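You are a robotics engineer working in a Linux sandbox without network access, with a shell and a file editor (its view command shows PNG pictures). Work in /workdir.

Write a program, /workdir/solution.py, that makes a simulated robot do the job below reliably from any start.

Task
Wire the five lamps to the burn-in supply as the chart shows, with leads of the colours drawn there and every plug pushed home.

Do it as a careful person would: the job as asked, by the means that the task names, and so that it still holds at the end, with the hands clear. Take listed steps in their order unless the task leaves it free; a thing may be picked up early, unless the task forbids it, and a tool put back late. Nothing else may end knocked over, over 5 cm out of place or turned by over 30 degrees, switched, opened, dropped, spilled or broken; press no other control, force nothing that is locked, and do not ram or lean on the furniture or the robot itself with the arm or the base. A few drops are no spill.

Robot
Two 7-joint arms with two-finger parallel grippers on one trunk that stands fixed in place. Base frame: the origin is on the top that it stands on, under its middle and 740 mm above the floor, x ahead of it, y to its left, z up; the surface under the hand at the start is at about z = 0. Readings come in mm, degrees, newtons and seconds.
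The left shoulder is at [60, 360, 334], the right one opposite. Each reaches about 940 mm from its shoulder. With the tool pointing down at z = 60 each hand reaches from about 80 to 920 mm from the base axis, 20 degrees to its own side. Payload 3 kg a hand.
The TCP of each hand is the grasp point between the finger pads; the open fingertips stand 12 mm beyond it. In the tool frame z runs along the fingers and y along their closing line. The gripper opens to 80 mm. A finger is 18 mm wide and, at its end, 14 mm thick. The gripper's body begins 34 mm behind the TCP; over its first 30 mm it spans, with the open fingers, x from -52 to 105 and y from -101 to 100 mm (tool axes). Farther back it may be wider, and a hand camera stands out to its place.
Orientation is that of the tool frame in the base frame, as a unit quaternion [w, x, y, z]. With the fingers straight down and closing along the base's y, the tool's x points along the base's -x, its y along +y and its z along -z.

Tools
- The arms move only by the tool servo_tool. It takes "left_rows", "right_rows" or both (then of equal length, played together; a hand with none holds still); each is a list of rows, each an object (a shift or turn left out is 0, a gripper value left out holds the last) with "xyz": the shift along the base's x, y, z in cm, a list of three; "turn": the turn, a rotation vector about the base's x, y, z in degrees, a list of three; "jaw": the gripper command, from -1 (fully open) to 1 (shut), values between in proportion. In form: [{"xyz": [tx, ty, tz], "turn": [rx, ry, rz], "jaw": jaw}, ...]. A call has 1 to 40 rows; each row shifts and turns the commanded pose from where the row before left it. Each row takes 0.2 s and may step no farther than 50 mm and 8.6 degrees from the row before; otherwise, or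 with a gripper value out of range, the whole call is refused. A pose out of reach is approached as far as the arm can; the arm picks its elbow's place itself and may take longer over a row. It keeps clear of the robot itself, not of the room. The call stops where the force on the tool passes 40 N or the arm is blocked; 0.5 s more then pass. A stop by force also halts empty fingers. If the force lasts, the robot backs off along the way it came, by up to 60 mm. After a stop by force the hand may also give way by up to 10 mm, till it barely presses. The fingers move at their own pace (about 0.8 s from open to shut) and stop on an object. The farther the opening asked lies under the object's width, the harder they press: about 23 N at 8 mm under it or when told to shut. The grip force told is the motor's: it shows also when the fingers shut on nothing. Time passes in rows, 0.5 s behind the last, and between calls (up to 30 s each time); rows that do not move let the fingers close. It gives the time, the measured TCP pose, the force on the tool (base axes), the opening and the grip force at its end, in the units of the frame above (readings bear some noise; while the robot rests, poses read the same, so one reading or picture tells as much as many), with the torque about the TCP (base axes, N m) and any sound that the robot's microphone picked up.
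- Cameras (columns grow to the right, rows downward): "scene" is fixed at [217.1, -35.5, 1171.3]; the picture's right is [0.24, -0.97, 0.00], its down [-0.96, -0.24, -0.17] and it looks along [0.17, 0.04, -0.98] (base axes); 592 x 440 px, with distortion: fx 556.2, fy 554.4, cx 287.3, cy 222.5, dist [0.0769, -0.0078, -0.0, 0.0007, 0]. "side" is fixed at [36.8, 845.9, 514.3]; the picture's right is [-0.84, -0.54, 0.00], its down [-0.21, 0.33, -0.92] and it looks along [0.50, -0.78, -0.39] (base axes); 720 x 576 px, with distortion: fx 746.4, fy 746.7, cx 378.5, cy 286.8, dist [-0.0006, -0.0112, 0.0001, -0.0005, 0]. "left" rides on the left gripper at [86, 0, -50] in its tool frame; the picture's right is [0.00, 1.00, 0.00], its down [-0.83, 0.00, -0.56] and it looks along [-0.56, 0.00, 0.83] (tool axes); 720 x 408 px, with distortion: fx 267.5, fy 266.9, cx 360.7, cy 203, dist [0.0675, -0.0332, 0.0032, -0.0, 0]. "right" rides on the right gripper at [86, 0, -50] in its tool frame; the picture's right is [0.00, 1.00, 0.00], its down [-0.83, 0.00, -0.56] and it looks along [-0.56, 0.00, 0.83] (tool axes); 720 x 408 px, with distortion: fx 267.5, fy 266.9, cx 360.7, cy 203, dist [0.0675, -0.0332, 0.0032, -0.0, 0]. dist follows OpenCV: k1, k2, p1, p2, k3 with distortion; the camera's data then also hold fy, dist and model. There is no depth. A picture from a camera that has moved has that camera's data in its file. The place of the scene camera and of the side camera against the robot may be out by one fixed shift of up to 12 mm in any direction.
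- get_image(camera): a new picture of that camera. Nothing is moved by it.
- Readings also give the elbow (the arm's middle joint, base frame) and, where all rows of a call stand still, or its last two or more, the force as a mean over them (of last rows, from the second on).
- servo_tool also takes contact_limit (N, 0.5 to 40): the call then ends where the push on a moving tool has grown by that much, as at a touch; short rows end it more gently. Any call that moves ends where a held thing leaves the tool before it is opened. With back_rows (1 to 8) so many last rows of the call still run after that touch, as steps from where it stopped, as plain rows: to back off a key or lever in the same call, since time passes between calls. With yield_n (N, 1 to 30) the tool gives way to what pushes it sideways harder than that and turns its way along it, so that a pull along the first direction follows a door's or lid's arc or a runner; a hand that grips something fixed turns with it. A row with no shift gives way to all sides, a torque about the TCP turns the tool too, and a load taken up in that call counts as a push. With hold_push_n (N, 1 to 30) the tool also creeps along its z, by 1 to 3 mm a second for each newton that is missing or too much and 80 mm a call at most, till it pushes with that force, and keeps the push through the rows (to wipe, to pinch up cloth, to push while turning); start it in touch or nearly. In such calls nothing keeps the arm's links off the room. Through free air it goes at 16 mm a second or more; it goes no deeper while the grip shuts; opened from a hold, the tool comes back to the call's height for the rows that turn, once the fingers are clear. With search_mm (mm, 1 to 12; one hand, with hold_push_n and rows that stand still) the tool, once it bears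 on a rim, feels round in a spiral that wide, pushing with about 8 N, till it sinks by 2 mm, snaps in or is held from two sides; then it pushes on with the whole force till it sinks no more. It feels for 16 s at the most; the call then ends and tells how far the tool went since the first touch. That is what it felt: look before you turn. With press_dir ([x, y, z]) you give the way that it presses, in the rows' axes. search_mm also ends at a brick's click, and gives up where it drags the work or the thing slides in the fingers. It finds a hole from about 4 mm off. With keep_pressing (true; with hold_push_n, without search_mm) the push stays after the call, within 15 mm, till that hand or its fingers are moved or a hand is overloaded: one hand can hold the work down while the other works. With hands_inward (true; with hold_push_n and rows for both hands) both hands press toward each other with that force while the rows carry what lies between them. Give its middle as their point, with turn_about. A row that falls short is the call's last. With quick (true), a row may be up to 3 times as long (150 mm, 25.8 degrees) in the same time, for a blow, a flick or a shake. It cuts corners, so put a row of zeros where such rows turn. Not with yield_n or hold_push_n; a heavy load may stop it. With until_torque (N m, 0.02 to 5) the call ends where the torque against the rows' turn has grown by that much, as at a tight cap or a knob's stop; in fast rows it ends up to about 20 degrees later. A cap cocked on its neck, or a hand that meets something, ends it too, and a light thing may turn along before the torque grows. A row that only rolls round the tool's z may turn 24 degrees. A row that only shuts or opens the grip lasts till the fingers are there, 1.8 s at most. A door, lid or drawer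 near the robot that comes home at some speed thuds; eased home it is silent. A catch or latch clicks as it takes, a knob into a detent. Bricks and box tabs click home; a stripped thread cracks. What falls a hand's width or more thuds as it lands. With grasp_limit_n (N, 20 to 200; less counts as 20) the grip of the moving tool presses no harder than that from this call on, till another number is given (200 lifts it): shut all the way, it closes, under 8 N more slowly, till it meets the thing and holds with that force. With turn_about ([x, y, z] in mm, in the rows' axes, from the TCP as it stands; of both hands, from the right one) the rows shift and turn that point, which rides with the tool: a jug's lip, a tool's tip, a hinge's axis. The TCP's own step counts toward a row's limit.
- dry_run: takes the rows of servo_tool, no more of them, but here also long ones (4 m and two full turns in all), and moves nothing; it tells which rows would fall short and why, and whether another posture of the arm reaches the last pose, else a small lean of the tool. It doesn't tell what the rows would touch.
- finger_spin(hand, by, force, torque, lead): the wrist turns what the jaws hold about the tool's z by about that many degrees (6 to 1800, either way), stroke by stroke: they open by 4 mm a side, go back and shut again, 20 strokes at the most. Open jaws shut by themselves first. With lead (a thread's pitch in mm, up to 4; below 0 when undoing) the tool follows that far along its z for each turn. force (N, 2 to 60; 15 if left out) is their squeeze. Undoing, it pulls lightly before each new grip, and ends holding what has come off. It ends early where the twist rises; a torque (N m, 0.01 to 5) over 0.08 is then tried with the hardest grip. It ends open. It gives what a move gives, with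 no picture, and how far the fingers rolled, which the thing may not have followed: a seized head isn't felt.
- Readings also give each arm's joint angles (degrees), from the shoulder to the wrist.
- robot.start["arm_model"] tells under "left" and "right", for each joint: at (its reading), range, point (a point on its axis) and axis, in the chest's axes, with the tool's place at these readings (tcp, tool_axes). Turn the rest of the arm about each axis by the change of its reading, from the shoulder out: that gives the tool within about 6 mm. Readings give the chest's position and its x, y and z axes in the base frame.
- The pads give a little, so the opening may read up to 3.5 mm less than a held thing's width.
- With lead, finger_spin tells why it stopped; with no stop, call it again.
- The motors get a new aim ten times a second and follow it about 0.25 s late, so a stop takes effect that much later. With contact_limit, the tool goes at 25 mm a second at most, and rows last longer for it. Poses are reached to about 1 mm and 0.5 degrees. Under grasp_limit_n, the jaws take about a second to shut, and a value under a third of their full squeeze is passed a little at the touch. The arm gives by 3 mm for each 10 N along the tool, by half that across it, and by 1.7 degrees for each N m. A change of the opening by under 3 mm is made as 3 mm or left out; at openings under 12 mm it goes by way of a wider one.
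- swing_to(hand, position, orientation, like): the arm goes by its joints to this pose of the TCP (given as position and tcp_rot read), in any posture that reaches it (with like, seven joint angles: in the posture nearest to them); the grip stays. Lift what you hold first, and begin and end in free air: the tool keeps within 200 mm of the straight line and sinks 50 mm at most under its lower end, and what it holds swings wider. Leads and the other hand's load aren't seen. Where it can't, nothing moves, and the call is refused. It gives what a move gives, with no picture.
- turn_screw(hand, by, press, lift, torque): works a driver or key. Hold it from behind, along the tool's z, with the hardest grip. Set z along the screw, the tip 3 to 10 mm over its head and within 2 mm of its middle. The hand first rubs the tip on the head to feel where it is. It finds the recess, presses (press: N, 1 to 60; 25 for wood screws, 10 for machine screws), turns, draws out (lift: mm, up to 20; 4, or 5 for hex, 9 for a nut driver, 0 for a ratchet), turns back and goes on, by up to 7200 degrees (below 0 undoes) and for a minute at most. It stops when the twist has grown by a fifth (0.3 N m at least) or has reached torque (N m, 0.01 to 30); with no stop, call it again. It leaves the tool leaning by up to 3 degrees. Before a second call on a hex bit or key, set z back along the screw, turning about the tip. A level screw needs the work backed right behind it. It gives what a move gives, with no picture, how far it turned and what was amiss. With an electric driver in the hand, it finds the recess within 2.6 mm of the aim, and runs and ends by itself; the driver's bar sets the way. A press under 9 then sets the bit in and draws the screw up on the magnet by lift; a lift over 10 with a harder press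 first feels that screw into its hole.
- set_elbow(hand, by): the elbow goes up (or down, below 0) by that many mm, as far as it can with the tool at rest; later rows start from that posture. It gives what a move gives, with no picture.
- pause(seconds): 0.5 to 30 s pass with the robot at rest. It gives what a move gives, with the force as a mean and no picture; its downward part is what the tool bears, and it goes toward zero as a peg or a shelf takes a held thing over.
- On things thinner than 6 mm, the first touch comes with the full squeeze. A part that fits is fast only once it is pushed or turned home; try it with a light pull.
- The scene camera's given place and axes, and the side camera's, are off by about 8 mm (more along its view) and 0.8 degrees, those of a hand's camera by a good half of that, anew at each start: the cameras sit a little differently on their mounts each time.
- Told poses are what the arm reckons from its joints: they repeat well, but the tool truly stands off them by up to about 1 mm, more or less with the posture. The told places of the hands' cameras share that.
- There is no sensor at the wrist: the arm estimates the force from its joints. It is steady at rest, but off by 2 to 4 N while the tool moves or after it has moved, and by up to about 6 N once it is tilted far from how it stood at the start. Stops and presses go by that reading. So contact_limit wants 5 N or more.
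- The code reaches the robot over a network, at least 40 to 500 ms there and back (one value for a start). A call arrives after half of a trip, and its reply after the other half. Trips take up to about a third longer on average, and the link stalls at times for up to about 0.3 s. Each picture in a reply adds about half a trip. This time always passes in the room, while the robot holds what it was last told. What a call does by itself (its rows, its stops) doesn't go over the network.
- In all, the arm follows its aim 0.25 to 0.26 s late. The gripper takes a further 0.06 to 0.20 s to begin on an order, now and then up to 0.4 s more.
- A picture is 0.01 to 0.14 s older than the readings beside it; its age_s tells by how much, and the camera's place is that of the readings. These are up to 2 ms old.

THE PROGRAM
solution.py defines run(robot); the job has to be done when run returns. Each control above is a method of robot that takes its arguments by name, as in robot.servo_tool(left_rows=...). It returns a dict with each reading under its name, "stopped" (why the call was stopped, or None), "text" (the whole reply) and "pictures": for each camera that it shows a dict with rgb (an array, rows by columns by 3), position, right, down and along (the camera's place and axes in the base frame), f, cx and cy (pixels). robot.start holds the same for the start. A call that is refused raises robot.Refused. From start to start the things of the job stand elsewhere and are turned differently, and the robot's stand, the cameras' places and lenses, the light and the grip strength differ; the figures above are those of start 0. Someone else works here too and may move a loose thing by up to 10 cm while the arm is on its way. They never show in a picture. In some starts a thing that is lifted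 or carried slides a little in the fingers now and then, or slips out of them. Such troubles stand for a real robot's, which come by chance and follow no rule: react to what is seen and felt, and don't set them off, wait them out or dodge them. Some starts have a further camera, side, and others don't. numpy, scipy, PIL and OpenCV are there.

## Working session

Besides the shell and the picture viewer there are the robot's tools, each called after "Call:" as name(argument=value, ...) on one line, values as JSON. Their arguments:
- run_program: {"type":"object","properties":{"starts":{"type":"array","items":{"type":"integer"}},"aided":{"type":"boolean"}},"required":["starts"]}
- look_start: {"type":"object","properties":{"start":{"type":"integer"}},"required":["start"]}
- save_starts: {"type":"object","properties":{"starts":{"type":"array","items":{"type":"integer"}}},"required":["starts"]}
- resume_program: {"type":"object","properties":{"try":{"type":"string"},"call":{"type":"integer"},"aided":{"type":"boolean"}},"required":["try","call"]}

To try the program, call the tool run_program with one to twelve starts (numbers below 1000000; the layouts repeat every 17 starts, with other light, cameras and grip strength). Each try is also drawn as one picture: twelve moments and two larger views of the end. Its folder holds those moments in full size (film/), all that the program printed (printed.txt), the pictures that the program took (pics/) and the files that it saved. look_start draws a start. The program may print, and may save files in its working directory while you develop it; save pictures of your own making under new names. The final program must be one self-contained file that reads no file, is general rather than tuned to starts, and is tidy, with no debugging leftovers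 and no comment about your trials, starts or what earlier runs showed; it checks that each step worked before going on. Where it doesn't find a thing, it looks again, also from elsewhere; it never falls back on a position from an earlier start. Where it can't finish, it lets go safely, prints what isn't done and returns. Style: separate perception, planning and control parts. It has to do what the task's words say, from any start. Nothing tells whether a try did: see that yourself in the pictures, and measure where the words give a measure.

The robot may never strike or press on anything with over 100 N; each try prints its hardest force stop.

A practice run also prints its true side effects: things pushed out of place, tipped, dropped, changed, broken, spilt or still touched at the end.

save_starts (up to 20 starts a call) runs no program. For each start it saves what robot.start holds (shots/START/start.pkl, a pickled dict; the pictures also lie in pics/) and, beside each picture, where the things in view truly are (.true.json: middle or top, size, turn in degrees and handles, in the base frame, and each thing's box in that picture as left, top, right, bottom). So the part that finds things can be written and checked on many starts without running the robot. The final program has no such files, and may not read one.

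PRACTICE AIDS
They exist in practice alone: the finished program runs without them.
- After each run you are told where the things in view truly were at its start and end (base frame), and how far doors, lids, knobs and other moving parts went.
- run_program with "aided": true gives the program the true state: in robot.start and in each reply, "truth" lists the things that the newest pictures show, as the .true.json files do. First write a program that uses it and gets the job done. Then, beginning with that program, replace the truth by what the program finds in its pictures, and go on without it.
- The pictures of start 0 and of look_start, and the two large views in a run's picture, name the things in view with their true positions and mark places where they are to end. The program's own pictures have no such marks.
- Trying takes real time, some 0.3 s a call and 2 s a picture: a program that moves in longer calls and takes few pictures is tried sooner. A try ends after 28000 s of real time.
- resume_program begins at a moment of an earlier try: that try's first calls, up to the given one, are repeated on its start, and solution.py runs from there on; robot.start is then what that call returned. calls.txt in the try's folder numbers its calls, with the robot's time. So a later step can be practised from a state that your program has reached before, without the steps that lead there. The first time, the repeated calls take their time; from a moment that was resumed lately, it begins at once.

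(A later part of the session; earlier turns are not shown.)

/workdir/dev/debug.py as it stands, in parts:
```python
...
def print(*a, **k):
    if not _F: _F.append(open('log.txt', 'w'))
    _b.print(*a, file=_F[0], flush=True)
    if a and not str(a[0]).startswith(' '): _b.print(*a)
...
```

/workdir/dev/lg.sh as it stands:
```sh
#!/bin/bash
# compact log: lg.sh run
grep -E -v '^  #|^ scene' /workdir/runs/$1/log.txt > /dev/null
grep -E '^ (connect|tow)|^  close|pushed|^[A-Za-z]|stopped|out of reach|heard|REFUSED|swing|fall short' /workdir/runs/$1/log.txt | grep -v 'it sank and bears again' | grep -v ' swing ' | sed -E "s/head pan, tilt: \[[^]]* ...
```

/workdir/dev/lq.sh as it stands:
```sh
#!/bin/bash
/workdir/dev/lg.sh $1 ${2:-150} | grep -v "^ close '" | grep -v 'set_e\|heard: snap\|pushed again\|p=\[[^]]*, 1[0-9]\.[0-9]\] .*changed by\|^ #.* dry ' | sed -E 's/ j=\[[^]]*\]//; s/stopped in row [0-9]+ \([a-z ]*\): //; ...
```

```bash
cd /workdir; cat src/30_arms.py src/11_supply.py src/10_view.py; cat dev/debug.py; ls runs | awk -F_ '{print $1}' | uniq -c | tr '\n' ' '
```

```text
# ----------------------------------------------------------------------------------------------------------------------
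# Control
# ----------------------------------------------------------------------------------------------------------------------


class Arms:
    """Moves the hands, keeps their commanded poses and takes their pictures."""

    def __init__(self, robot):
        self.robot = robot
        self.state = robot.start
        self.mounts = {hand: np.zeros(6) for hand in HANDS}
        self.aim, self.aim_axes = {}, {}
        self.heard = Counter()
        for hand in HANDS:
            self.adopt(hand)

    def position(self, hand):
        return np.array(self.state[hand + "_position"], float)

    def axes(self, hand):
        w, x, y, z = self.state[hand + "_tcp_rot"]
        return Rotation.from_quat([x, y, z, w]).as_matrix()

    def opening(self, hand):
        return self.state[hand + "_gripper_width"]

    def force(self, hand):
        return np.linalg.norm(self.state[hand + "_contact_force"])

    def adopt(self, hand):
        """Take the measured pose as the commanded one."""
        axes = self.axes(hand)
        yaw, pitch, _ = Rotation.from_matrix(axes @ FINGERS_DOWN).as_euler("ZYX", degrees=True)
        self.aim[hand] = wound(hand, Pose(self.position(hand), yaw, pitch))
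        self.aim_axes[hand] = axes

    def note(self, reply):
        """Keep a reply's readings, and count the plugs that were heard to snap in or pop out."""
        self.state = reply
        for report in reply["text"].splitlines():
            if report.startswith("heard"):
                self.heard.update(re.findall("snap|pop", report))

    def steps(self, hand, poses, stride, spin):
        """Rows through the poses, each with the pose at which it ends."""
        start, axes, steps = self.aim[hand], self.aim_axes[hand], []
        for goal in poses:
            shift = np.asarray(goal.xyz, float) - start.xyz
            yaw, pitch = goal.yaw - start.yaw, goal.pitch - start.pitch
            count = int(np.ceil(max(np.linalg.norm(shift) / stride, np.hypot(yaw, pitch) / spin, 1e-6)))
            for part in np.arange(1, count + 1) / count:
                pose = Pose(start.xyz + part * shift, start.yaw + part * yaw, start.pitch + part * pitch)
                rotation = Rotation.from_matrix(pose.axes @ axes.T).as_rotvec(degrees=True)
                rows = int(np.linalg.norm(rotation) / (spin + 0.5)) + 1
                row = {"xyz": (shift / count / rows / 10).tolist(), "turn": (rotation / rows).tolist()}
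                steps += [(row, pose)] * rows
                axes = pose.axes
            start = goal
        return steps

    def reaches(self, hand, rows):
        """Whether the arm could go through the rows. Ways too long to be tried out pass."""
        try:
            return "fall short" not in self.robot.dry_run(**{hand + "_rows": rows})["text"]
        except self.robot.Refused:
            return True

    def can(self, hand, *poses):
        """Whether the arm could go through the poses from where it is."""
        return self.reaches(hand, [row for row, _ in self.steps(hand, poses, 150.0, 32.0)[:40]])

    def move(self, hand, *poses, opening=None, stride=40.0, spin=8.0, rest=1, **options):
        """Go through the poses. Tells whether the hand got there without being stopped."""
        steps = self.steps(hand, poses, stride, spin)
        steps += [({"xyz": [0, 0, 0]}, poses[-1] if poses else self.aim[hand])] * rest
        jaw = {} if opening is None else {"jaw": 1 - opening / 40.0}
        for first in range(0, len(steps), 40):
            batch = steps[first:first + 40]
            self.note(self.robot.servo_tool(**{hand + "_rows": [{**row, **jaw} for row, _ in batch]}, **options))
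            goal, text = batch[-1][1], self.state["text"]
            if self.state["stopped"] or "out of reach" in text or "is now the measured" in text:
                self.adopt(hand)
                return False
            self.aim[hand], self.aim_axes[hand] = goal, goal.axes
        if np.linalg.norm(self.position(hand) - self.aim[hand].xyz) > 3 and self.force(hand) < 5:
            self.adopt(hand)
        return True

    def shut(self, hand):
        """Shut the fingers, in small steps at a plug's width so that they don't strike one that cannot give way."""
        widths = [width for width in (21.0, 17.5, 14.0) if width < self.opening(hand) - 3] + [0.0] * 4
        self.note(self.robot.servo_tool(**{hand + "_rows": [{"jaw": 1 - width / 40.0} for width in widths]}))
        if self.state["stopped"]:
            self.adopt(hand)

    def press(self, hand, direction, force, *poses, **options):
        """Push with a force along a direction, while going through the poses."""
        self.move(hand, *poses, hold_push_n=force, press_dir=direction.tolist(), **options)
        self.adopt(hand)

    def shed(self, hand):
        """Raise the open hand upright and roll it to both sides, so that a cable lying over a finger slides off."""
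        self.move(hand, *ascent(hand, self.aim[hand]._replace(pitch=0.0), TRAVEL_HEIGHT + 20), opening=80)
        rolls = [8.0] * 6 + [0.0] * 4 + [-8.0] * 12 + [0.0] * 4 + [8.0] * 6
        rows = [{"turn": (roll * heading(self.aim[hand].yaw)).tolist()} for roll in rolls]
        if self.reaches(hand, rows):
            self.note(self.robot.servo_tool(**{hand + "_rows": rows}))
            self.adopt(hand)

    def way_to(self, hand, goal):
        """Poses that lead up, over everything on the table and down to a goal."""
        start, goal = self.aim[hand], wound(hand, goal)
        up, down = (ascent(hand, pose, max(pose.xyz[2], TRAVEL_HEIGHT)) for pose in (start, goal))
        return [*up, *arc(hand, up[-1], down[-1]), *down[-2::-1], goal]

    def travel(self, hand, goal, opening=None):
        """Take an empty hand to a pose; from a fresh posture if it falls short."""
        self.park(other(hand))
        if self.move(hand, *self.way_to(hand, goal), opening=opening):
            return True
        self.park(hand)
        return self.move(hand, *self.way_to(hand, goal), opening=opening)

    def park(self, hand):
        """Swing an arm out to its own side, elbow up."""
        side = SIDE[hand]
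        place = Pose(np.array([170.0, 770.0 * side, 560.0]), 30.0 * side)
        if np.linalg.norm(self.aim[hand].xyz - place.xyz) < 10:
            return
        if self.aim[hand].xyz[2] < TRAVEL_HEIGHT + 10:
            self.move(hand, *ascent(hand, self.aim[hand], TRAVEL_HEIGHT + 20))
        x, y, z, w = Rotation.from_matrix(place.axes).as_quat()
        try:
            self.note(self.robot.swing_to(hand=hand, position=place.xyz.tolist(), orientation=[w, x, y, z],
                                          like=[-75, -25, 0, 110, 0, 95, -45]))
            self.adopt(hand)
        except self.robot.Refused:
            self.move(hand, *self.way_to(hand, place))

    def raise_elbow(self, hand):
        with suppress(self.robot.Refused):
            self.note(self.robot.set_elbow(hand=hand, by=300))

    def look(self, hand):
        picture = self.robot.get_image(camera=hand)["pictures"][hand]
        return View(picture, self.mounts[hand])


def find_row(view, height, pitch, matcher):
    """The frame of the best row of five marks at that height, and its score."""
    step = 2.0
    xs, ys = np.arange(200.0, 950.0, step), np.arange(-700.0, 700.0, step)
    match = matcher(view.sample(grid([0, 0, height], heading(0), heading(90), xs, ys)), step)
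    best = (None, 0.0)
    for yaw in np.arange(-45.0, 45.1, 1.0):
        moved = [cv2.warpAffine(match, np.array([[1, 0, -d[1]], [0, 1, -d[0]]]), match.shape[::-1])
                 for d in np.arange(-2, 3)[:, None] * pitch * heading(yaw + 90) / step]
        score = 0.7 * np.mean(moved, axis=0) + 0.3 * np.min(moved, axis=0)
        i, j = np.unravel_index(score.argmax(), score.shape)
        if score[i, j] > best[1]:
            best = (Frame(xs[i], ys[j], yaw), score[i, j])
    return best


def find_supply(view):
    """The supply's rough frame from its row of five lenses, or None."""
    def lenses(rgb, step):
        return ring_match(np.ascontiguousarray(rgb[..., 2]), step, LENS_RADIUS + 2, 9.0)

    row, score = find_row(view, LENS_Z, SOCKET_PITCH, lenses)
    return Frame(*row.world([-LENS_X, 0, 0])[:2], row.yaw) if score > 0.5 else None


def find_socket(view, supply, socket, reach):
    """Where on its face a socket shows, within reach of where it is expected; or None."""
    place = supply.world(socket)
    sight = place - view.position
    if not view.shows(place, 12) or sight @ supply.axes[:, 0] < 0.45 * np.linalg.norm(sight):
        return None
    step, rim = 0.33, 30
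    span = np.arange(-int(reach / step) - rim, int(reach / step) + rim + 1) * step
    points = grid(place, supply.axes[:, 1], UP, span, span)
    red = np.ascontiguousarray(view.sample(points)[..., 0])
    match = -ring_match(red, step, SOCKET_RADIUS, 2.4)[rim:-rim, rim:-rim]
    i, j = np.unravel_index(match.argmax(), match.shape)
    if match[i, j] < 0.85 or min(i, j) == 0 or max(i, j) == len(match) - 1:
        return None
    di, dj = ((a - c) / (2 * (a - 2 * b + c)) for a, b, c in (match[i - 1:i + 2, j], match[i, j - 1:j + 2]))
    return points[i + rim, j + rim] + step * (di * supply.axes[:, 1] + dj * UP)


def calibrate(pictures, supply):
    """A hand camera's mount and the supply's frame, fitted to the sockets in its pictures; or None."""
    sockets = np.vstack(list(SOCKETS.values()))
    guess = np.r_[np.zeros(6), supply.origin[:2], supply.yaw]
    for reach in (20.0, 6.0, 3.0):
        mount, supply = guess[:6], Frame(*guess[6:])
        sightings = []
        for picture in pictures:
            view = View(picture, mount)
            found = [(socket, find_socket(view, supply, socket, reach)) for socket in sockets]
            found = [(socket, view.project(place)) for socket, place in found if place is not None]
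            if len(found) >= 2:
                sightings.append((picture, *map(np.array, zip(*found))))
        if len(sightings) < 3:
            return None

        def misses(values):
            frame = Frame(*values[6:])
            errors = [(View(picture, values[:6]).project(frame.world(points)) - pixels).ravel()
                      for picture, points, pixels in sightings]
            return np.concatenate(errors + [values[:3] / 20, values[3:6] / 2])

        fit = least_squares(misses, guess, loss="soft_l1", f_scale=0.5)
        guess = fit.x
    errors = np.abs(fit.fun[:-6])
    if len(errors) < 30 or np.median(errors) > 0.8:
        return None
    return guess[:6], Frame(*guess[6:])


# ----------------------------------------------------------------------------------------------------------------------
# Perception
# ----------------------------------------------------------------------------------------------------------------------


class View:
    """A picture with its camera, whose told place is corrected by the mount: a shift and a rotation vector."""

    def __init__(self, picture, mount=np.zeros(6)):
        self.picture = picture
        self.rgb = picture["rgb"]
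        told = np.array([picture["right"], picture["down"], picture["along"]], float).T
        self.position = np.asarray(picture["position"], float) + told @ mount[:3]
        self.axes = told @ Rotation.from_rotvec(mount[3:], degrees=True).as_matrix()
        self.focal = np.array([picture["f"], picture.get("fy", picture["f"])], float)
        self.centre = np.array([picture["cx"], picture["cy"]], float)
        self.dist = np.asarray(picture.get("dist", np.zeros(5)), float)
        self.finger_row = self.project(picture["position"] + told @ FINGERTIP_FROM_CAMERA)[1] - 4

    def project(self, points):
        """Pixels of base-frame points; far outside the picture for points out of view."""
        seen = (np.asarray(points, float) - self.position) @ self.axes
        depth = np.maximum(seen[..., 2], 1e-3)
        x, y = seen[..., 0] / depth, seen[..., 1] / depth
        k1, k2, p1, p2, k3 = self.dist
        r2 = np.minimum(x * x + y * y, 3.0)
        gain = 1 + r2 * (k1 + r2 * (k2 + r2 * k3))
        bent = np.stack([x * gain + 2 * p1 * x * y + p2 * (r2 + 2 * x * x),
                         y * gain + p1 * (r2 + 2 * y * y) + 2 * p2 * x * y], -1)
        bent = np.where((r2 < 3.0)[..., None], bent, 10.0)
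        return bent * self.focal + self.centre

    def shows(self, points, border=3):
        """Which of the points lie within the picture."""
        pixels = self.project(points)
        size = np.array(self.rgb.shape[1::-1])
        return np.all((pixels > border) & (pixels < size - 1 - border), axis=-1)

    def sample(self, points, image=None):
        """Values of the picture, or of an image like it, at a 2-D array of points."""
        image = self.rgb.astype(np.float32) if image is None else image
        pixels = self.project(points).astype(np.float32)
        return cv2.remap(image, pixels[..., 0], pixels[..., 1], cv2.INTER_LINEAR)


def ring_match(image, step, radius, band):
    """Correlation at each pixel with a disc's rim, bright inside."""
    half = int(np.ceil((radius + band) / step))
    r = np.hypot(*np.mgrid[-half:half + 1, -half:half + 1]) * step
    ring = (np.abs(r - radius) <= band).astype(np.float32)
    ring /= ring.sum()
    shape = np.clip((radius - r) / (0.5 * band) + 0.5, 0, 1)
    shape = (shape - (shape * ring).sum())
    kernel = (shape * ring / np.sqrt((shape ** 2 * ring).sum())).astype(np.float32)
    mean = cv2.filter2D(image, -1, ring)
    spread = np.sqrt(np.maximum(cv2.filter2D(image * image, -1, ring) - mean * mean, 0) + 9.0)
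    return cv2.filter2D(image, -1, kernel) / spread



# ---------------- development hooks ----------------
import pickle as _pickle, time as _time, traceback as _tb
_LOG = []
import builtins as _b
_F = []
def print(*a, **k):
    if not _F: _F.append(open('log.txt', 'w'))
    _b.print(*a, file=_F[0], flush=True)
    if a and not str(a[0]).startswith(' '): _b.print(*a)
class _Spy:
    def __init__(s, robot):
        s._r = robot; s.start = robot.start; s.Refused = robot.Refused; s.n = 0; s.last = robot.start
    def __getattr__(s, name):
        f = getattr(s._r, name)
        def call(**kw):
            s.n += 1
            try:
                r = f(**kw)
            except s.Refused as e:
                print(f'  #{s.n} {name} REFUSED {e}'); raise
            if name == 'get_image':
                cam = kw['camera']; p = dict(r['pictures'][cam])
                p['png'] = cv2.imencode('.png', p.pop('rgb'))[1]
                _LOG.append(dict(n=s.n, cam=cam, pic=p, truth=r.get('truth'), state={k: v for k, v in s.last.items() if k.startswith(('left', 'right'))}, tag=_TAG[0], by='/'.join([f.name for f in _tb.extract_stack() if f.name != 'g'][-5:-2])))
                print(f'  #{s.n} image {cam} shot{len(_LOG)-1}')
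            elif name == 'dry_run':
                print(f'  #{s.n} dry', r['text'][:170].replace('\n', ' | '))
            else:
                s.last = r
                if r['stopped'] and r['stopped'] not in _SEEN: _SEEN.add(r['stopped']); print('  STOPPED', repr(r['stopped']))
                h = kw.get('hand') or ('left' if 'left_rows' in kw else 'right')
                ex = [l for l in r['text'].split('\n') if not l.startswith(('left_', 'right_', 'chest', 'clock', 'truth', 'left joints', 'right joints'))]
                print(f"  #{s.n} {name[:5]} {h[0]} t={r['clock']:.0f} p={r[h+'_position']} F={r[h+'_contact_force']} w={r[h+'_gripper_width']} j={[round(j) for j in r[h+'_joint angles']]}", *ex)
            return r
        return call
_TAG = [""]; _SEEN = set()
np.set_printoptions(precision=1, suppress=True, legacy="1.25")
_run = run
def run(robot):
    t = _time.time()
    try:
        _run(_Spy(robot))
    finally:
        _pickle.dump(_LOG, open('shots.pkl', 'wb'))
        print('real time', round(_time.time() - t), 'cpu', round(_time.process_time()))

def _wrap(cls, name, before=None, after=None):
    f = getattr(cls, name)
    def g(self, *a, **k):
        if before: before(self, *a, **k)
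        r = f(self, *a, **k)
        if after: after(self, r, *a, **k)
        return r
    setattr(cls, name, g)
_SN = [0, 0]
def _pushed(s, r, hold):
    seat = s.plan.seat(hold.hand, hold.colour)
    print("   pushed", hold.colour, hold.hand, np.round(Frame(*seat.xyz[:2], seat.yaw).local(s.arms.position(hold.hand)) - seat.xyz[2] * UP, 1), int(r))
    if not r: print("FAILED push", hold.colour)
def _scene(s, scene, wide=False):
    print(" scene", [(p.colour, *np.round(p.xyz[:2]).tolist(), round(p.yaw), round(p.score, 2), len(scene.cable_of(p))) for p in scene.plugs])
_wrap(Job, "close_look", after=lambda s, r, *a: print("  close", r))
_wrap(Job, "take", after=lambda s, r, hold, exact: r or print("MISSED", hold.colour))
_wrap(Job, "way_down", after=lambda s, r, *a: print(" landing", r and r[-1]))
_wrap(Job, "lay", after=lambda s, r, hold, way: r or print("FAILED lay", hold.colour))
_wrap(Job, "put_back", before=lambda s, hold, way: print("PUTBACK", hold.colour, s.arms.state["stopped"]))
_wrap(Job, "move_lead", before=lambda s, scene, hold: print(" tow", hold))
_wrap(Job, "connect", before=lambda s, scene, hold, spot: print(" connect", hold, s.plan.next_row(hold.colour), spot))
_wrap(Job, "unplug", before=lambda s, scene, end: print("UNPLUG", end))
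_wrap(Job, "reseat", before=lambda s, end: print(" reseat", end))
_wrap(Job, "regrip", before=lambda s, *a: print("REGRIP"))
_wrap(Job, "push_home", after=_pushed)
_wrap(Job, "survey", after=_scene)
_wrap(Job, "step", before=lambda s: _SN.__setitem__(0, _SN[0] + 1))
_wrap(Job, "inspect", before=lambda s: print("inspect", s.arms.heard["pop"]))
_wrap(Job, "confirm", after=lambda s, r: r and print("done in", _SN[0], "clock", round(s.arms.state["clock"])))
      1 002       1 003       1 004       1 005      12 006       1 007       1 008       2 009       3 010       4 011       1 012       4 013       6 014       9 015       1 016       1 017      10 018       1 019       1 020       1 021       1 022       1 023       1 024       1 025       4 026      12 027       1 028       1 029       1 030      12 031       1 032      12 033       1 034      12 035      10 036      12 037       1 038       1 039       1 040       1 041      12 042 
```

```bash
cd /workdir/dev; cat > t60.py <<'EOF'
# foreign leads carried along
import re,glob,sys,numpy as np,os
rows=[]
for d in sorted(glob.glob('/workdir/runs/0[1-9]*_start*')):
    run=os.path.basename(d)
    if int(run[:3])<18 or int(run[:3])==36 or not os.path.exists(d+'/log.txt'): continue
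    L=open(d+'/log.txt').read().split('\n')
    steps=[];k=-1
    for l in L:
        if l.startswith(' scene'):
            k+=1
            try: steps.append(dict(k=k,scene=eval(l[7:]),lines=[]))
            except Exception as e: pass
        elif steps: steps[-1]['lines'].append(l)
    for a,b in zip(steps,steps[1:]):
        act=[l for l in a['lines'] if l.startswith((' connect',' tow'))]
        if not act: continue
        col=re.search(r"colour='(\w+)'",act[0])[1]
        cl=[l for l in a['lines'] if l.startswith('  close Hold')]
        cost=float(re.search(r'cost=([0-9.]+)',cl[-1])[1]) if cl else -1
        ws=[float(m[1]) for l in a['lines'] for m in [re.search(r' w=([0-9.]+)',l)] if m]
        w=[x for x in ws if x<19][:2]
        moved=[]
        for p in a['scene']:
            if p[0]!=col and p[4]>.8:
                q=[x for x in b['scene'] if x[0]==p[0]]
                dd=min([np.hypot(p[1]-x[1],p[2]-x[2]) for x in q] or [999])
                if dd>100: moved.append((p[0],int(dd)))
        kind='tow' if act[0].startswith(' tow') else ('lamp' if ' lamp ' in act[0] else 'supply')
        rows.append((run,a['k'],kind,col,round(cost,1),w,moved))
print(len(rows))
for r in rows:
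    if r[2]!='tow' and (r[4]>2.9 or r[6]): print(r)
EOF
python3 t60.py
```

```text
1111
('018_start25', 22, 'supply', 'orange', 4.3, [13.0, 13.0], [])
('018_start26', 8, 'lamp', 'black', 3.4, [12.9, 12.9], [])
('018_start26', 11, 'supply', 'orange', 3.3, [14.1, 14.1], [])
('018_start26', 25, 'supply', 'orange', 3.7, [13.3, 13.3], [])
('018_start27', 3, 'lamp', 'orange', 3.2, [13.1, 13.1], [])
('027_start45', 5, 'lamp', 'black', 3.8, [13.0, 13.0], [])
('027_start49', 8, 'lamp', 'orange', 3.2, [13.4, 13.4], [])
('027_start49', 9, 'lamp', 'green', 3.3, [13.4, 13.4], [])
('027_start51', 2, 'lamp', 'blue', 3.3, [13.0, 13.0], [])
('027_start54', 2, 'supply', 'black', 0.7, [12.9, 12.9], [('blue', 139)])
('027_start55', 7, 'supply', 'green', 0.2, [13.3, 13.3], [('orange', 153)])
('027_start55', 9, 'supply', 'orange', 0.3, [13.0, 13.0], [('green', 999)])
('028_start55', 2, 'lamp', 'green', 1.2, [13.5, 13.5], [('orange', 102)])
('029_start55', 2, 'supply', 'green', 1.1, [13.5, 13.5], [('orange', 148)])
('031_start59', 8, 'lamp', 'black', 3.6, [12.9, 12.9], [])
('031_start61', 4, 'lamp', 'red', 3.2, [13.0, 13.0], [])
('031_start62', 6, 'lamp', 'red', 5.2, [14.0, 14.0], [])
('031_start62', 7, 'supply', 'green', 3.2, [13.0, 12.6], [])
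('031_start63', 1, 'supply', 'red', 3.4, [0.0], [])
('031_start66', 17, 'supply', 'green', 0.2, [13.2, 13.2], [('black', 999)])
('031_start66', 18, 'lamp', 'green', 3.3, [13.6, 13.6], [])
('031_start66', 21, 'supply', 'blue', 3.5, [13.6, 13.6], [])
('031_start71', 3, 'lamp', 'black', 4.2, [13.1, 13.1], [])
('031_start71', 37, 'supply', 'red', 1.5, [], [('blue', 999)])
('031_start71', 39, 'supply', 'red', -1, [], [('blue', 999)])
('033_start76', 0, 'supply', 'red', 3.9, [13.6, 13.0], [('blue', 435), ('blue', 401)])
('033_start77', 10, 'lamp', 'green', 3.3, [12.9, 12.9], [])
('033_start78', 0, 'supply', 'orange', 3.4, [12.8, 12.8], [])
('033_start79', 9, 'supply', 'green', 3.4, [12.9, 12.9], [])
('033_start80', 1, 'supply', 'red', 3.9, [0.0], [])
('033_start80', 9, 'lamp', 'orange', 3.5, [13.4, 13.4], [])
('033_start83', 8, 'lamp', 'green', 3.3, [14.2, 14.2], [])
('033_start83', 10, 'supply', 'blue', 0.2, [13.2, 13.2], [('red', 999), ('red', 999)])
('035_start100', 4, 'lamp', 'orange', 4.9, [13.0, 13.0], [])
('035_start100', 5, 'lamp', 'orange', 3.7, [13.0, 13.0], [])
('035_start85', 2, 'lamp', 'blue', 3.5, [13.4, 13.4], [])
('035_start87', 4, 'lamp', 'green', 3.3, [13.2, 13.0], [])
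('035_start94', 7, 'lamp', 'orange', 4.1, [13.0, 12.7], [])
('035_start97', 0, 'supply', 'red', 3.7, [12.8, 12.8], [])
('037_start120', 10, 'lamp', 'green', 3.6, [13.7, 6.1], [])
('037_start121', 4, 'lamp', 'green', 3.3, [13.2, 13.2], [])
('037_start128', 3, 'lamp', 'orange', 3.3, [13.5, 13.5], [])
('037_start128', 5, 'lamp', 'green', 3.3, [13.0, 13.0], [])
('037_start134', 6, 'lamp', 'orange', 3.5, [13.3, 13.3], [])
('037_start134', 8, 'lamp', 'green', 3.3, [12.9, 12.9], [])
('042_start136', 2, 'lamp', 'blue', 3.5, [13.3, 13.3], [])
('042_start137', 11, 'supply', 'black', 1.2, [13.1, 13.1], [('green', 999)])
('042_start141', 9, 'lamp', 'black', 3.7, [13.7, 13.7], [])
('042_start145', 3, 'lamp', 'orange', 3.3, [13.4, 12.8], [])
('042_start147', 1, 'supply', 'blue', 3.8, [14.6, 14.6], [('red', 375), ('red', 411)])
('042_start151', 10, 'lamp', 'green', 3.5, [14.0, 13.8], [('red', 239), ('red', 189)])
```

```bash
cd /workdir/dev; cat t13.py; python3 mm.py 042_start136:2 042_start141:9 042_start145:3 042_start147:1 037_start120:10 037_start121:4 037_start128:3,5 037_start134:6,8 035_start85:2 035_start87:4
```

```text
from replay import *; import time,sys
for run in sys.argv[1:]:
    run,_,ks=run.partition(':'); plan,m,L,scene,n=replay(run)
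    for k in map(int,(ks or '0').split(',')):
        sc=scene(k); t=time.time(); print(run,k,{c:plan.delay(sc,c) for c in plan.wanted()}); seen=set()
        for t_ in islice(plan.tasks(sc,plan.wanted(),4),200):
            if t_.hold.colour in seen: continue
            seen.add(t_.hold.colour); print('  ',round(t_.cost,1),fmt(t_.hold),'skew',round(wrap(t_.hold.pose.yaw-t_.hold.yaw)),'->',t_.spot if t_.connects else ('MOVE',t_.way[-1]))
        print('  ',round(time.time()-t,1))
```

View /workdir/v/a.png

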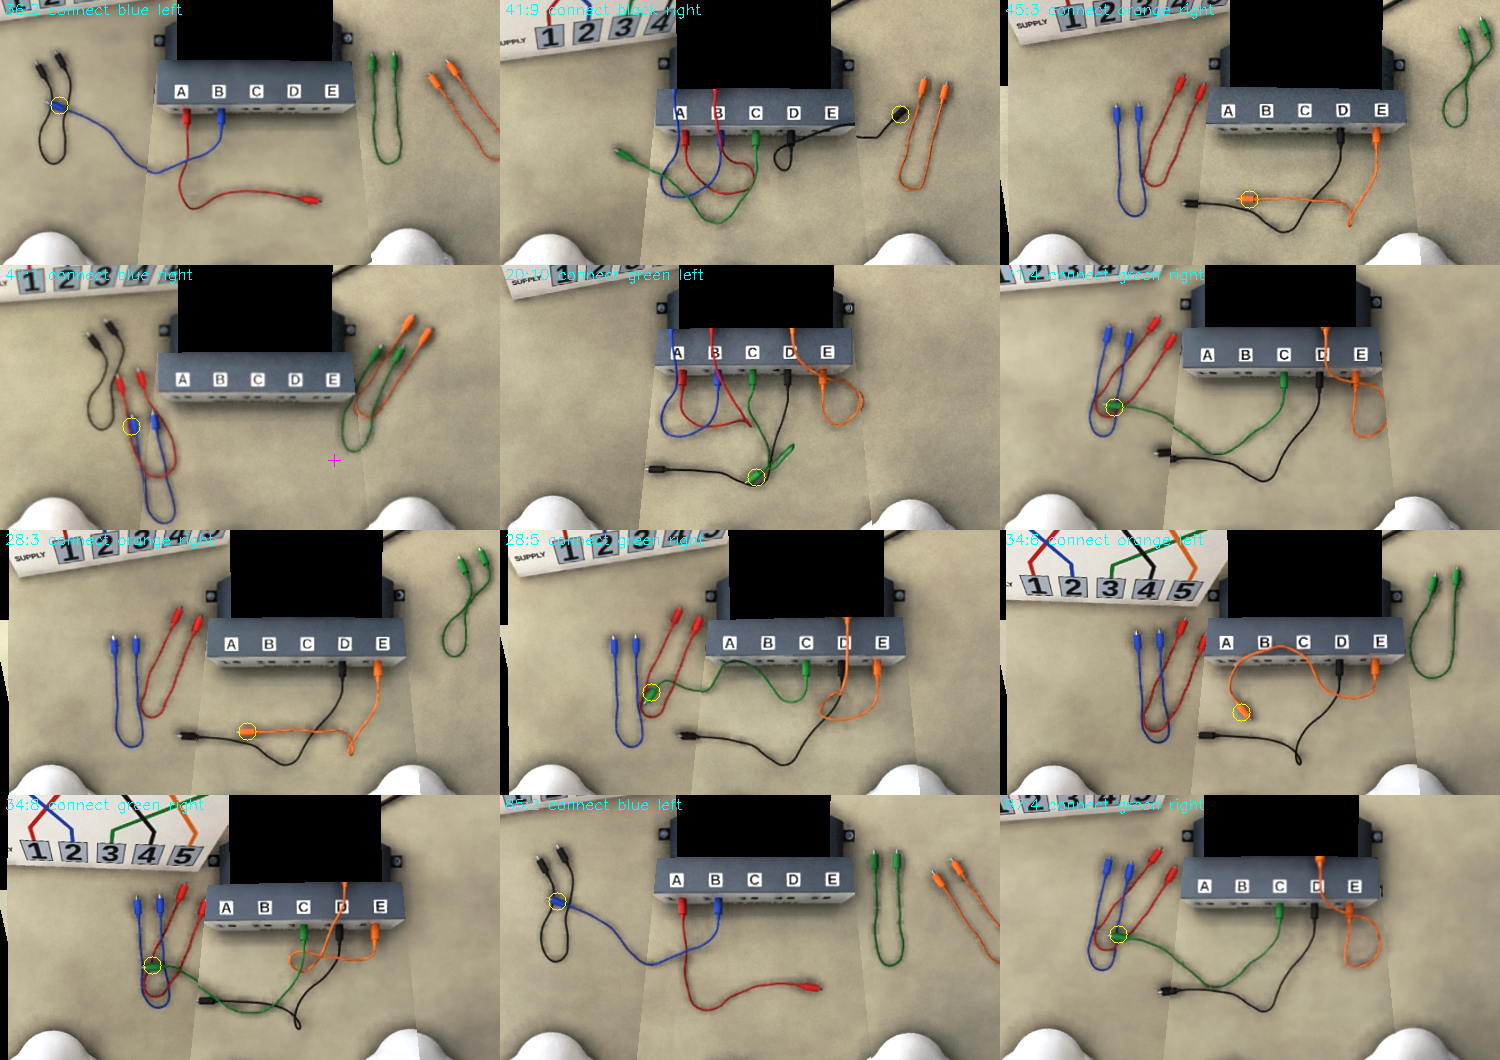

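```bash
cd /workdir/dev; cat >> t60.py <<'EOF'
print('-----')
import collections
by=collections.defaultdict(list)
for r in rows:
    if r[2]!='tow' and r[5] and r[5][0]>12: by[r[0]].append(r)
ex=[]
for run,rs in by.items():
    m=np.median([r[5][0] for r in rs])
    for r in rs:
        ex.append(r[5][0]-m)
        if r[5][0]-m>0.35: print(r,round(r[5][0]-m,1))
print(len(ex),np.percentile(ex,[1,5,25,50,75,95,99]))
EOF
python3 t60.py | sed -n '/-----/,$p'
```

```text
-----
('018_start18', 4, 'lamp', 'red', 0.7, [14.0, 14.0], []) 1.0
('018_start18', 7, 'lamp', 'orange', 0.4, [14.2, 14.0], []) 1.2
('018_start18', 10, 'lamp', 'green', 0.3, [14.2, 14.2], []) 1.2
('018_start20', 1, 'supply', 'green', 0.3, [14.0, 14.0], []) 1.1
('018_start20', 6, 'lamp', 'orange', 0.4, [14.0, 14.0], []) 1.1
('018_start20', 7, 'lamp', 'green', 1.2, [14.3, 14.0], []) 1.4
('018_start21', 1, 'supply', 'red', 0.6, [13.3, 13.3], []) 0.4
('018_start21', 7, 'supply', 'green', 0.3, [13.3, 12.9], []) 0.4
('018_start22', 2, 'lamp', 'blue', 0.7, [14.2, 14.2], []) 1.1
('018_start22', 5, 'supply', 'green', 0.3, [14.2, 13.5], []) 1.1
('018_start23', 4, 'lamp', 'orange', 0.5, [14.2, 14.2], []) 1.0
('018_start23', 9, 'lamp', 'red', 1.3, [14.2, 14.2], []) 1.0
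('018_start23', 21, 'supply', 'orange', 1.1, [13.9, 13.8], []) 0.7
('018_start24', 2, 'lamp', 'blue', 0.3, [14.2, 14.2], []) 1.1
('018_start24', 5, 'supply', 'green', 0.3, [14.4, 14.2], []) 1.3
('018_start24', 26, 'supply', 'green', 0.3, [14.4, 14.4], []) 1.3
('018_start25', 3, 'lamp', 'blue', 0.3, [13.7, 13.7], []) 0.7
('018_start25', 9, 'lamp', 'orange', 0.4, [14.2, 14.2], []) 1.2
('018_start25', 10, 'lamp', 'green', 0.9, [14.1, 14.1], []) 1.1
('018_start26', 4, 'lamp', 'blue', 1.1, [13.7, 13.7], []) 0.8
('018_start26', 10, 'supply', 'orange', 0.3, [14.1, 14.1], []) 1.2
('018_start26', 11, 'supply', 'orange', 3.3, [14.1, 14.1], []) 1.2
('018_start26', 13, 'supply', 'orange', 1.2, [13.3, 13.3], []) 0.4
('018_start26', 15, 'supply', 'orange', 0.3, [14.1, 14.1], []) 1.2
('018_start26', 25, 'supply', 'orange', 3.7, [13.3, 13.3], []) 0.4
('018_start27', 18, 'supply', 'red', 1.1, [13.8, 13.4], []) 0.7
('027_start43', 11, 'lamp', 'orange', 1.7, [14.3, 14.3], []) 1.0
('027_start43', 14, 'supply', 'green', 0.3, [14.4, 14.4], []) 1.1
('027_start48', 12, 'lamp', 'orange', 0.4, [14.3, 14.1], []) 1.3
('027_start49', 5, 'supply', 'orange', 0.9, [14.1, 14.1], []) 0.7
('027_start49', 13, 'lamp', 'red', 0.3, [14.1, 14.1], []) 0.7
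('027_start50', 9, 'lamp', 'red', 0.2, [14.1, 14.1], []) 1.1
('027_start51', 3, 'lamp', 'red', 0.5, [13.6, 13.4], []) 0.7
('027_start52', 4, 'lamp', 'red', 0.6, [14.2, 14.2], []) 1.2
('027_start52', 7, 'lamp', 'orange', 0.5, [14.2, 14.3], []) 1.2
('027_start53', 2, 'supply', 'green', 0.3, [13.6, 13.6], []) 0.5
('027_start54', 5, 'supply', 'black', 0.4, [13.7, 13.7], []) 0.8
('027_start54', 9, 'lamp', 'orange', 0.4, [13.7, 13.7], []) 0.8
('027_start54', 11, 'supply', 'blue', 0.2, [13.3, 12.9], []) 0.4
('027_start55', 1, 'supply', 'red', 0.7, [14.0, 14.0], []) 1.0
('027_start56', 2, 'lamp', 'blue', 0.9, [14.2, 14.2], []) 1.2
('027_start56', 5, 'supply', 'green', 0.3, [14.2, 14.2], []) 1.2
('027_start57', 4, 'lamp', 'orange', 0.4, [14.0, 14.0], []) 1.1
('029_start55', 4, 'lamp', 'green', 1.3, [14.0, 14.0], []) 0.5
('029_start55', 25, 'supply', 'green', 0.4, [14.3, 14.0], []) 0.8
('029_start55', 32, 'supply', 'orange', 0.7, [14.0, 14.0], []) 0.5
('031_start58', 2, 'lamp', 'blue', 0.3, [13.9, 13.9], []) 0.7
('031_start58', 5, 'supply', 'green', 0.3, [13.8, 13.6], []) 0.6
('031_start59', 3, 'lamp', 'blue', 0.3, [14.0, 14.0], []) 1.1
('031_start59', 4, 'lamp', 'red', 1.4, [13.9, 13.9], []) 1.0
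('031_start59', 10, 'lamp', 'orange', 0.4, [14.0, 14.0], []) 1.1
('031_start60', 2, 'supply', 'orange', 0.4, [13.3, 12.9], []) 0.4
('031_start62', 1, 'supply', 'blue', 0.3, [13.7, 13.7], []) 0.7
('031_start62', 6, 'lamp', 'red', 5.2, [14.0, 14.0], []) 1.0
('031_start62', 19, 'lamp', 'green', 2.5, [14.0, 14.0], []) 1.0
('031_start63', 3, 'supply', 'red', 0.4, [14.1, 14.1], []) 1.0
('031_start63', 9, 'lamp', 'orange', 0.6, [14.2, 14.2], []) 1.1
('031_start64', 2, 'lamp', 'orange', 0.6, [13.9, 13.9], []) 0.9
('031_start65', 4, 'lamp', 'orange', 0.4, [14.2, 14.2], []) 1.1
('031_start66', 3, 'lamp', 'orange', 0.7, [14.0, 14.0], []) 0.8
('031_start66', 15, 'lamp', 'orange', 0.3, [13.6, 13.6], []) 0.4
('031_start66', 18, 'lamp', 'green', 3.3, [13.6, 13.6], []) 0.4
('031_start66', 21, 'supply', 'blue', 3.5, [13.6, 13.6], []) 0.4
('031_start66', 25, 'lamp', 'red', 0.6, [14.4, 14.4], []) 1.2
('031_start67', 11, 'lamp', 'red', 0.2, [14.1, 14.1], []) 1.2
('031_start71', 5, 'lamp', 'orange', 0.4, [14.0, 14.0], []) 0.9
('031_start71', 6, 'lamp', 'green', 1.0, [14.0, 14.0], []) 0.9
('031_start71', 9, 'supply', 'red', 0.3, [14.0, 13.8], []) 0.9
('031_start71', 11, 'supply', 'red', 0.3, [14.3, 13.1], []) 1.2
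('031_start71', 25, 'supply', 'red', 0.5, [14.0, 14.0], []) 0.9
('031_start72', 3, 'lamp', 'blue', 0.3, [14.1, 14.1], []) 1.1
('033_start73', 2, 'lamp', 'blue', 0.6, [14.1, 14.1], []) 1.1
('033_start74', 2, 'lamp', 'orange', 0.5, [14.1, 13.1], []) 1.3
('033_start75', 2, 'lamp', 'blue', 0.3, [14.2, 14.2], []) 1.2
('033_start76', 2, 'lamp', 'blue', 0.3, [14.3, 14.3], []) 1.0
('033_start76', 13, 'lamp', 'orange', 0.4, [14.6, 14.6], []) 1.3
('033_start77', 2, 'supply', 'orange', 0.6, [13.3, 13.1], []) 0.4
('033_start77', 8, 'lamp', 'orange', 0.3, [14.3, 14.3], []) 1.4
('033_start77', 14, 'supply', 'red', 0.2, [13.4, 13.3], []) 0.5
('033_start78', 8, 'lamp', 'blue', 0.8, [14.2, 14.2], []) 1.2
('033_start79', 1, 'supply', 'blue', 0.3, [13.8, 13.8], []) 0.6
('033_start80', 3, 'supply', 'red', 0.4, [14.4, 14.4], []) 1.2
('033_start80', 11, 'lamp', 'green', 1.3, [14.3, 14.3], []) 1.1
('033_start83', 6, 'lamp', 'orange', 0.5, [14.2, 14.2], []) 1.0
('033_start83', 8, 'lamp', 'green', 3.3, [14.2, 14.2], []) 1.0
('033_start83', 13, 'supply', 'red', 0.3, [14.2, 14.2], []) 1.0
('033_start84', 11, 'lamp', 'red', 0.2, [14.2, 14.2], []) 1.2
('033_start88', 5, 'lamp', 'orange', 0.4, [14.3, 14.1], []) 1.1
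('033_start89', 1, 'supply', 'red', 0.4, [14.3, 14.3], []) 1.5
('033_start89', 3, 'lamp', 'blue', 0.3, [14.1, 13.9], []) 1.3
('033_start89', 4, 'lamp', 'red', 0.9, [14.1, 14.1], []) 1.3
('033_start89', 20, 'supply', 'green', 0.6, [14.3, 14.3], []) 1.5
('035_start100', 2, 'supply', 'orange', 0.6, [14.0, 14.0], []) 1.0
('035_start100', 12, 'supply', 'red', 0.3, [13.8, 13.8], []) 0.8
('035_start100', 13, 'lamp', 'red', 0.5, [14.0, 14.0], []) 1.0
('035_start101', 4, 'lamp', 'green', 1.2, [14.0, 13.7], []) 1.0
('035_start101', 9, 'lamp', 'red', 0.3, [14.0, 13.3], []) 1.0
('035_start105', 5, 'lamp', 'orange', 0.4, [14.1, 13.5], []) 1.0
('035_start106', 1, 'supply', 'red', 0.5, [13.9, 13.9], []) 0.9
('035_start106', 3, 'lamp', 'blue', 0.3, [14.1, 13.9], []) 1.1
('035_start81', 2, 'lamp', 'orange', 0.3, [13.3, 13.3], []) 0.4
('035_start81', 9, 'lamp', 'green', 0.4, [14.0, 14.0], []) 1.1
('035_start82', 4, 'lamp', 'orange', 0.5, [14.1, 14.1], []) 1.2
('035_start86', 3, 'lamp', 'blue', 0.5, [14.2, 14.2], []) 1.2
('035_start86', 7, 'lamp', 'orange', 0.4, [14.2, 14.2], []) 1.2
('035_start87', 2, 'lamp', 'orange', 0.4, [14.2, 14.2], []) 1.2
('035_start87', 9, 'supply', 'red', 0.6, [14.4, 14.2], []) 1.4
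('035_start93', 3, 'lamp', 'blue', 0.2, [14.0, 14.0], []) 1.0
('035_start93', 4, 'lamp', 'red', 0.4, [14.0, 14.0], []) 1.0
('035_start93', 7, 'lamp', 'orange', 0.5, [13.8, 13.8], []) 0.8
('035_start94', 2, 'supply', 'orange', 0.3, [13.5, 13.5], []) 0.5
('035_start94', 3, 'lamp', 'orange', 1.1, [14.3, 14.3], []) 1.3
('035_start97', 6, 'lamp', 'orange', 0.5, [13.9, 13.9], []) 1.1
('037_start120', 1, 'supply', 'red', 0.3, [14.4, 14.4], []) 1.1
('037_start120', 3, 'lamp', 'blue', 0.4, [13.7, 13.5], []) 0.4
('037_start120', 7, 'lamp', 'orange', 0.5, [14.4, 14.4], []) 1.1
('037_start120', 10, 'lamp', 'green', 3.6, [13.7, 6.1], []) 0.4
('037_start120', 15, 'lamp', 'green', 1.3, [13.7, 13.9], []) 0.4
('037_start121', 2, 'lamp', 'orange', 0.4, [14.3, 13.4], []) 1.1
('037_start121', 8, 'supply', 'red', 0.3, [14.3, 14.3], []) 1.1
('037_start121', 9, 'lamp', 'red', 0.2, [14.3, 13.7], []) 1.1
('037_start122', 1, 'supply', 'green', 0.2, [14.3, 14.3], []) 1.0
('037_start122', 5, 'lamp', 'orange', 0.4, [14.6, 14.3], []) 1.3
('037_start123', 3, 'lamp', 'blue', 0.3, [14.2, 14.2], []) 1.2
('037_start123', 11, 'lamp', 'green', 0.2, [14.2, 14.2], []) 1.2
('037_start124', 2, 'lamp', 'blue', 0.7, [14.4, 14.4], []) 1.3
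('037_start124', 3, 'lamp', 'red', 1.0, [14.4, 14.2], []) 1.3
('037_start126', 8, 'lamp', 'black', 1.0, [14.1, 14.1], []) 1.1
('037_start127', 9, 'supply', 'orange', 0.4, [14.3, 14.3], []) 1.3
('037_start128', 3, 'lamp', 'orange', 3.3, [13.5, 13.5], []) 0.5
('037_start128', 9, 'supply', 'red', 0.3, [13.5, 13.5], []) 0.5
('037_start130', 6, 'lamp', 'blue', 0.6, [14.2, 14.2], []) 1.2
('037_start130', 15, 'lamp', 'orange', 0.7, [14.4, 14.4], []) 1.4
('037_start134', 6, 'lamp', 'orange', 3.5, [13.3, 13.3], []) 0.4
('037_start134', 11, 'supply', 'red', 0.3, [13.9, 13.9], []) 1.0
('037_start135', 4, 'lamp', 'green', 1.2, [14.4, 14.4], []) 1.3
('037_start135', 14, 'lamp', 'blue', 0.3, [14.4, 14.4], []) 1.3
('042_start136', 2, 'lamp', 'blue', 3.5, [13.3, 13.3], []) 0.4
('042_start137', 7, 'lamp', 'orange', 0.4, [14.5, 14.5], []) 1.2
('042_start139', 5, 'lamp', 'orange', 0.4, [14.3, 14.3], []) 1.3
('042_start140', 1, 'supply', 'red', 0.3, [14.6, 14.6], []) 1.5
('042_start140', 3, 'lamp', 'blue', 0.3, [14.2, 14.2], []) 1.1
('042_start140', 4, 'lamp', 'red', 0.9, [13.7, 13.7], []) 0.6
('042_start140', 12, 'lamp', 'green', 0.2, [14.2, 14.2], []) 1.1
('042_start141', 2, 'lamp', 'blue', 0.8, [14.4, 14.4], []) 1.1
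('042_start141', 3, 'lamp', 'red', 0.8, [14.4, 14.4], []) 1.1
('042_start141', 9, 'lamp', 'black', 3.7, [13.7, 13.7], []) 0.4
('042_start145', 3, 'lamp', 'orange', 3.3, [13.4, 12.8], []) 0.5
('042_start145', 10, 'supply', 'red', 0.3, [13.3, 13.3], []) 0.4
('042_start147', 1, 'supply', 'blue', 3.8, [14.6, 14.6], [('red', 375), ('red', 411)]) 1.4
('042_start147', 5, 'lamp', 'blue', 1.0, [14.4, 14.4], []) 1.2
('042_start148', 1, 'supply', 'red', 0.3, [14.1, 14.1], []) 1.0
('042_start148', 7, 'lamp', 'orange', 0.7, [13.5, 13.5], []) 0.4
('042_start149', 2, 'lamp', 'orange', 0.4, [14.2, 14.2], []) 1.2
('042_start149', 7, 'lamp', 'green', 0.9, [14.2, 14.2], []) 1.2
('042_start151', 10, 'lamp', 'green', 3.5, [14.0, 13.8], [('red', 239), ('red', 189)]) 0.7
798 [-0.4   -0.3    0.     0.     0.2    1.2    1.303]
```

```bash
cd /workdir; dev/lq.sh 042_start146 170 | grep -v STOPPED; cat dev/t35.py; cat dev/ends.py | head -40
```

```text
 connect 'black', 'left', [431.8, 427.9, 14.5], yaw=28.6), cost=0.3, yaw=28.6) supply [226.9 204.9 7. ]
 pushed black left [ 1.6 -0.6 0.8] 1
 tow 'orange', 'right', [ 461.5, -344.4, 14.5], yaw=-36.2), cost=3.9, yaw=-36.2)
 connect 'orange', 'right', [ 555.5, -438.8, 14.5], yaw=-50.0), cost=0.5, yaw=-50.0) supply [ 430.4 -508.2 7. ]
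 pushed orange right [ 1. -0. -0.6] 1
 connect 'orange', 'right', [ 415.7, -486.7, 14.5], yaw=-54.6), cost=0.6, yaw=-54.6) lamp None
 pushed orange right [ 3.3 -0.1 0.5] 1
 connect 'green', 'right', [ 563.2, -367.7, 14.5], yaw=-14.2), cost=0.4, yaw=-14.2) supply [292.9 235.9 7. ]
 pushed green right [ 3. -0.3 1.2] 1
 connect 'green', 'right', [270.1, 211.9, 14.5], yaw=81.0), cost=0.6, yaw=81.0) lamp None
 pushed green right [ 2.2 0.6 -0.3] 1
 connect 'black', 'right', [218.9, 174.9, 14.5], yaw=96.1), cost=0.6, yaw=96.1) lamp None
 pushed black right [ 1.3 0. -0.8] 1
 connect 'red', 'left', [520. , 247.7, 14.5], yaw=2.4), cost=0.4, yaw=2.4) supply [513.4 374.5 7. ]
 pushed red left [-1. -0. 2.] 1
 connect 'blue', 'left', [385. , 331.7, 14.5], yaw=18.5), cost=0.9, yaw=18.5) supply [402.4 350. 7. ]
 pushed blue left [ 1.5 -0.5 0.8] 1
 connect 'blue', 'left', [383.7, 310.7, 14.5], yaw=76.7), cost=0.6, yaw=76.7) lamp None
 pushed blue left [ 0.4 -0.3 1. ] 1
 connect 'red', 'left', [479.3, 349.9, 14.5], yaw=56.9), cost=0.4, yaw=56.9) lamp None
 pushed red left [ 1.9 -0.4 0.8] 1
inspect 0
done in 11 clock 1170
real time 636 cpu 29
import pickle,re,sys,numpy as np
for run in sys.argv[1:]:
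    try: L=pickle.load(open(f'/workdir/runs/{run}/shots.pkl','rb'))
    except Exception: continue
    log=open(f'/workdir/runs/{run}/log.txt').read().split('\n'); last={}; act=''; ev=[]
    for l in log:
        if l.startswith((' connect',' tow','UNPLUG',' reseat')): act=' '.join(re.findall(r"connect|tow|UNPLUG|reseat|red|blue|green|black|orange|lamp|supply",l)[:4]); ev=[]
        if l.startswith(('FAILED','MISSED')): ev.append(l[:12])
        m=re.search(r'shot(\d+)',l)
        if not m: continue
        for t in L[int(m[1])]['truth'] or []:
            x,y,z=t['centre']
            if t['name'].endswith('plug') and abs(z-40)<2.5 and (311<=x<=317 or 361<=x<=367) and L[int(m[1])]['by'].count('survey')+L[int(m[1])]['by'].count('inspect'):
                out=(366 if x>340 else 316)-x; c=t['name']
                if out>=2 and out!=last.get(c) : print(run,L[int(m[1])]['n'],c,last.get(c),'->',out,'after',act,ev)
                last[c]=out
```

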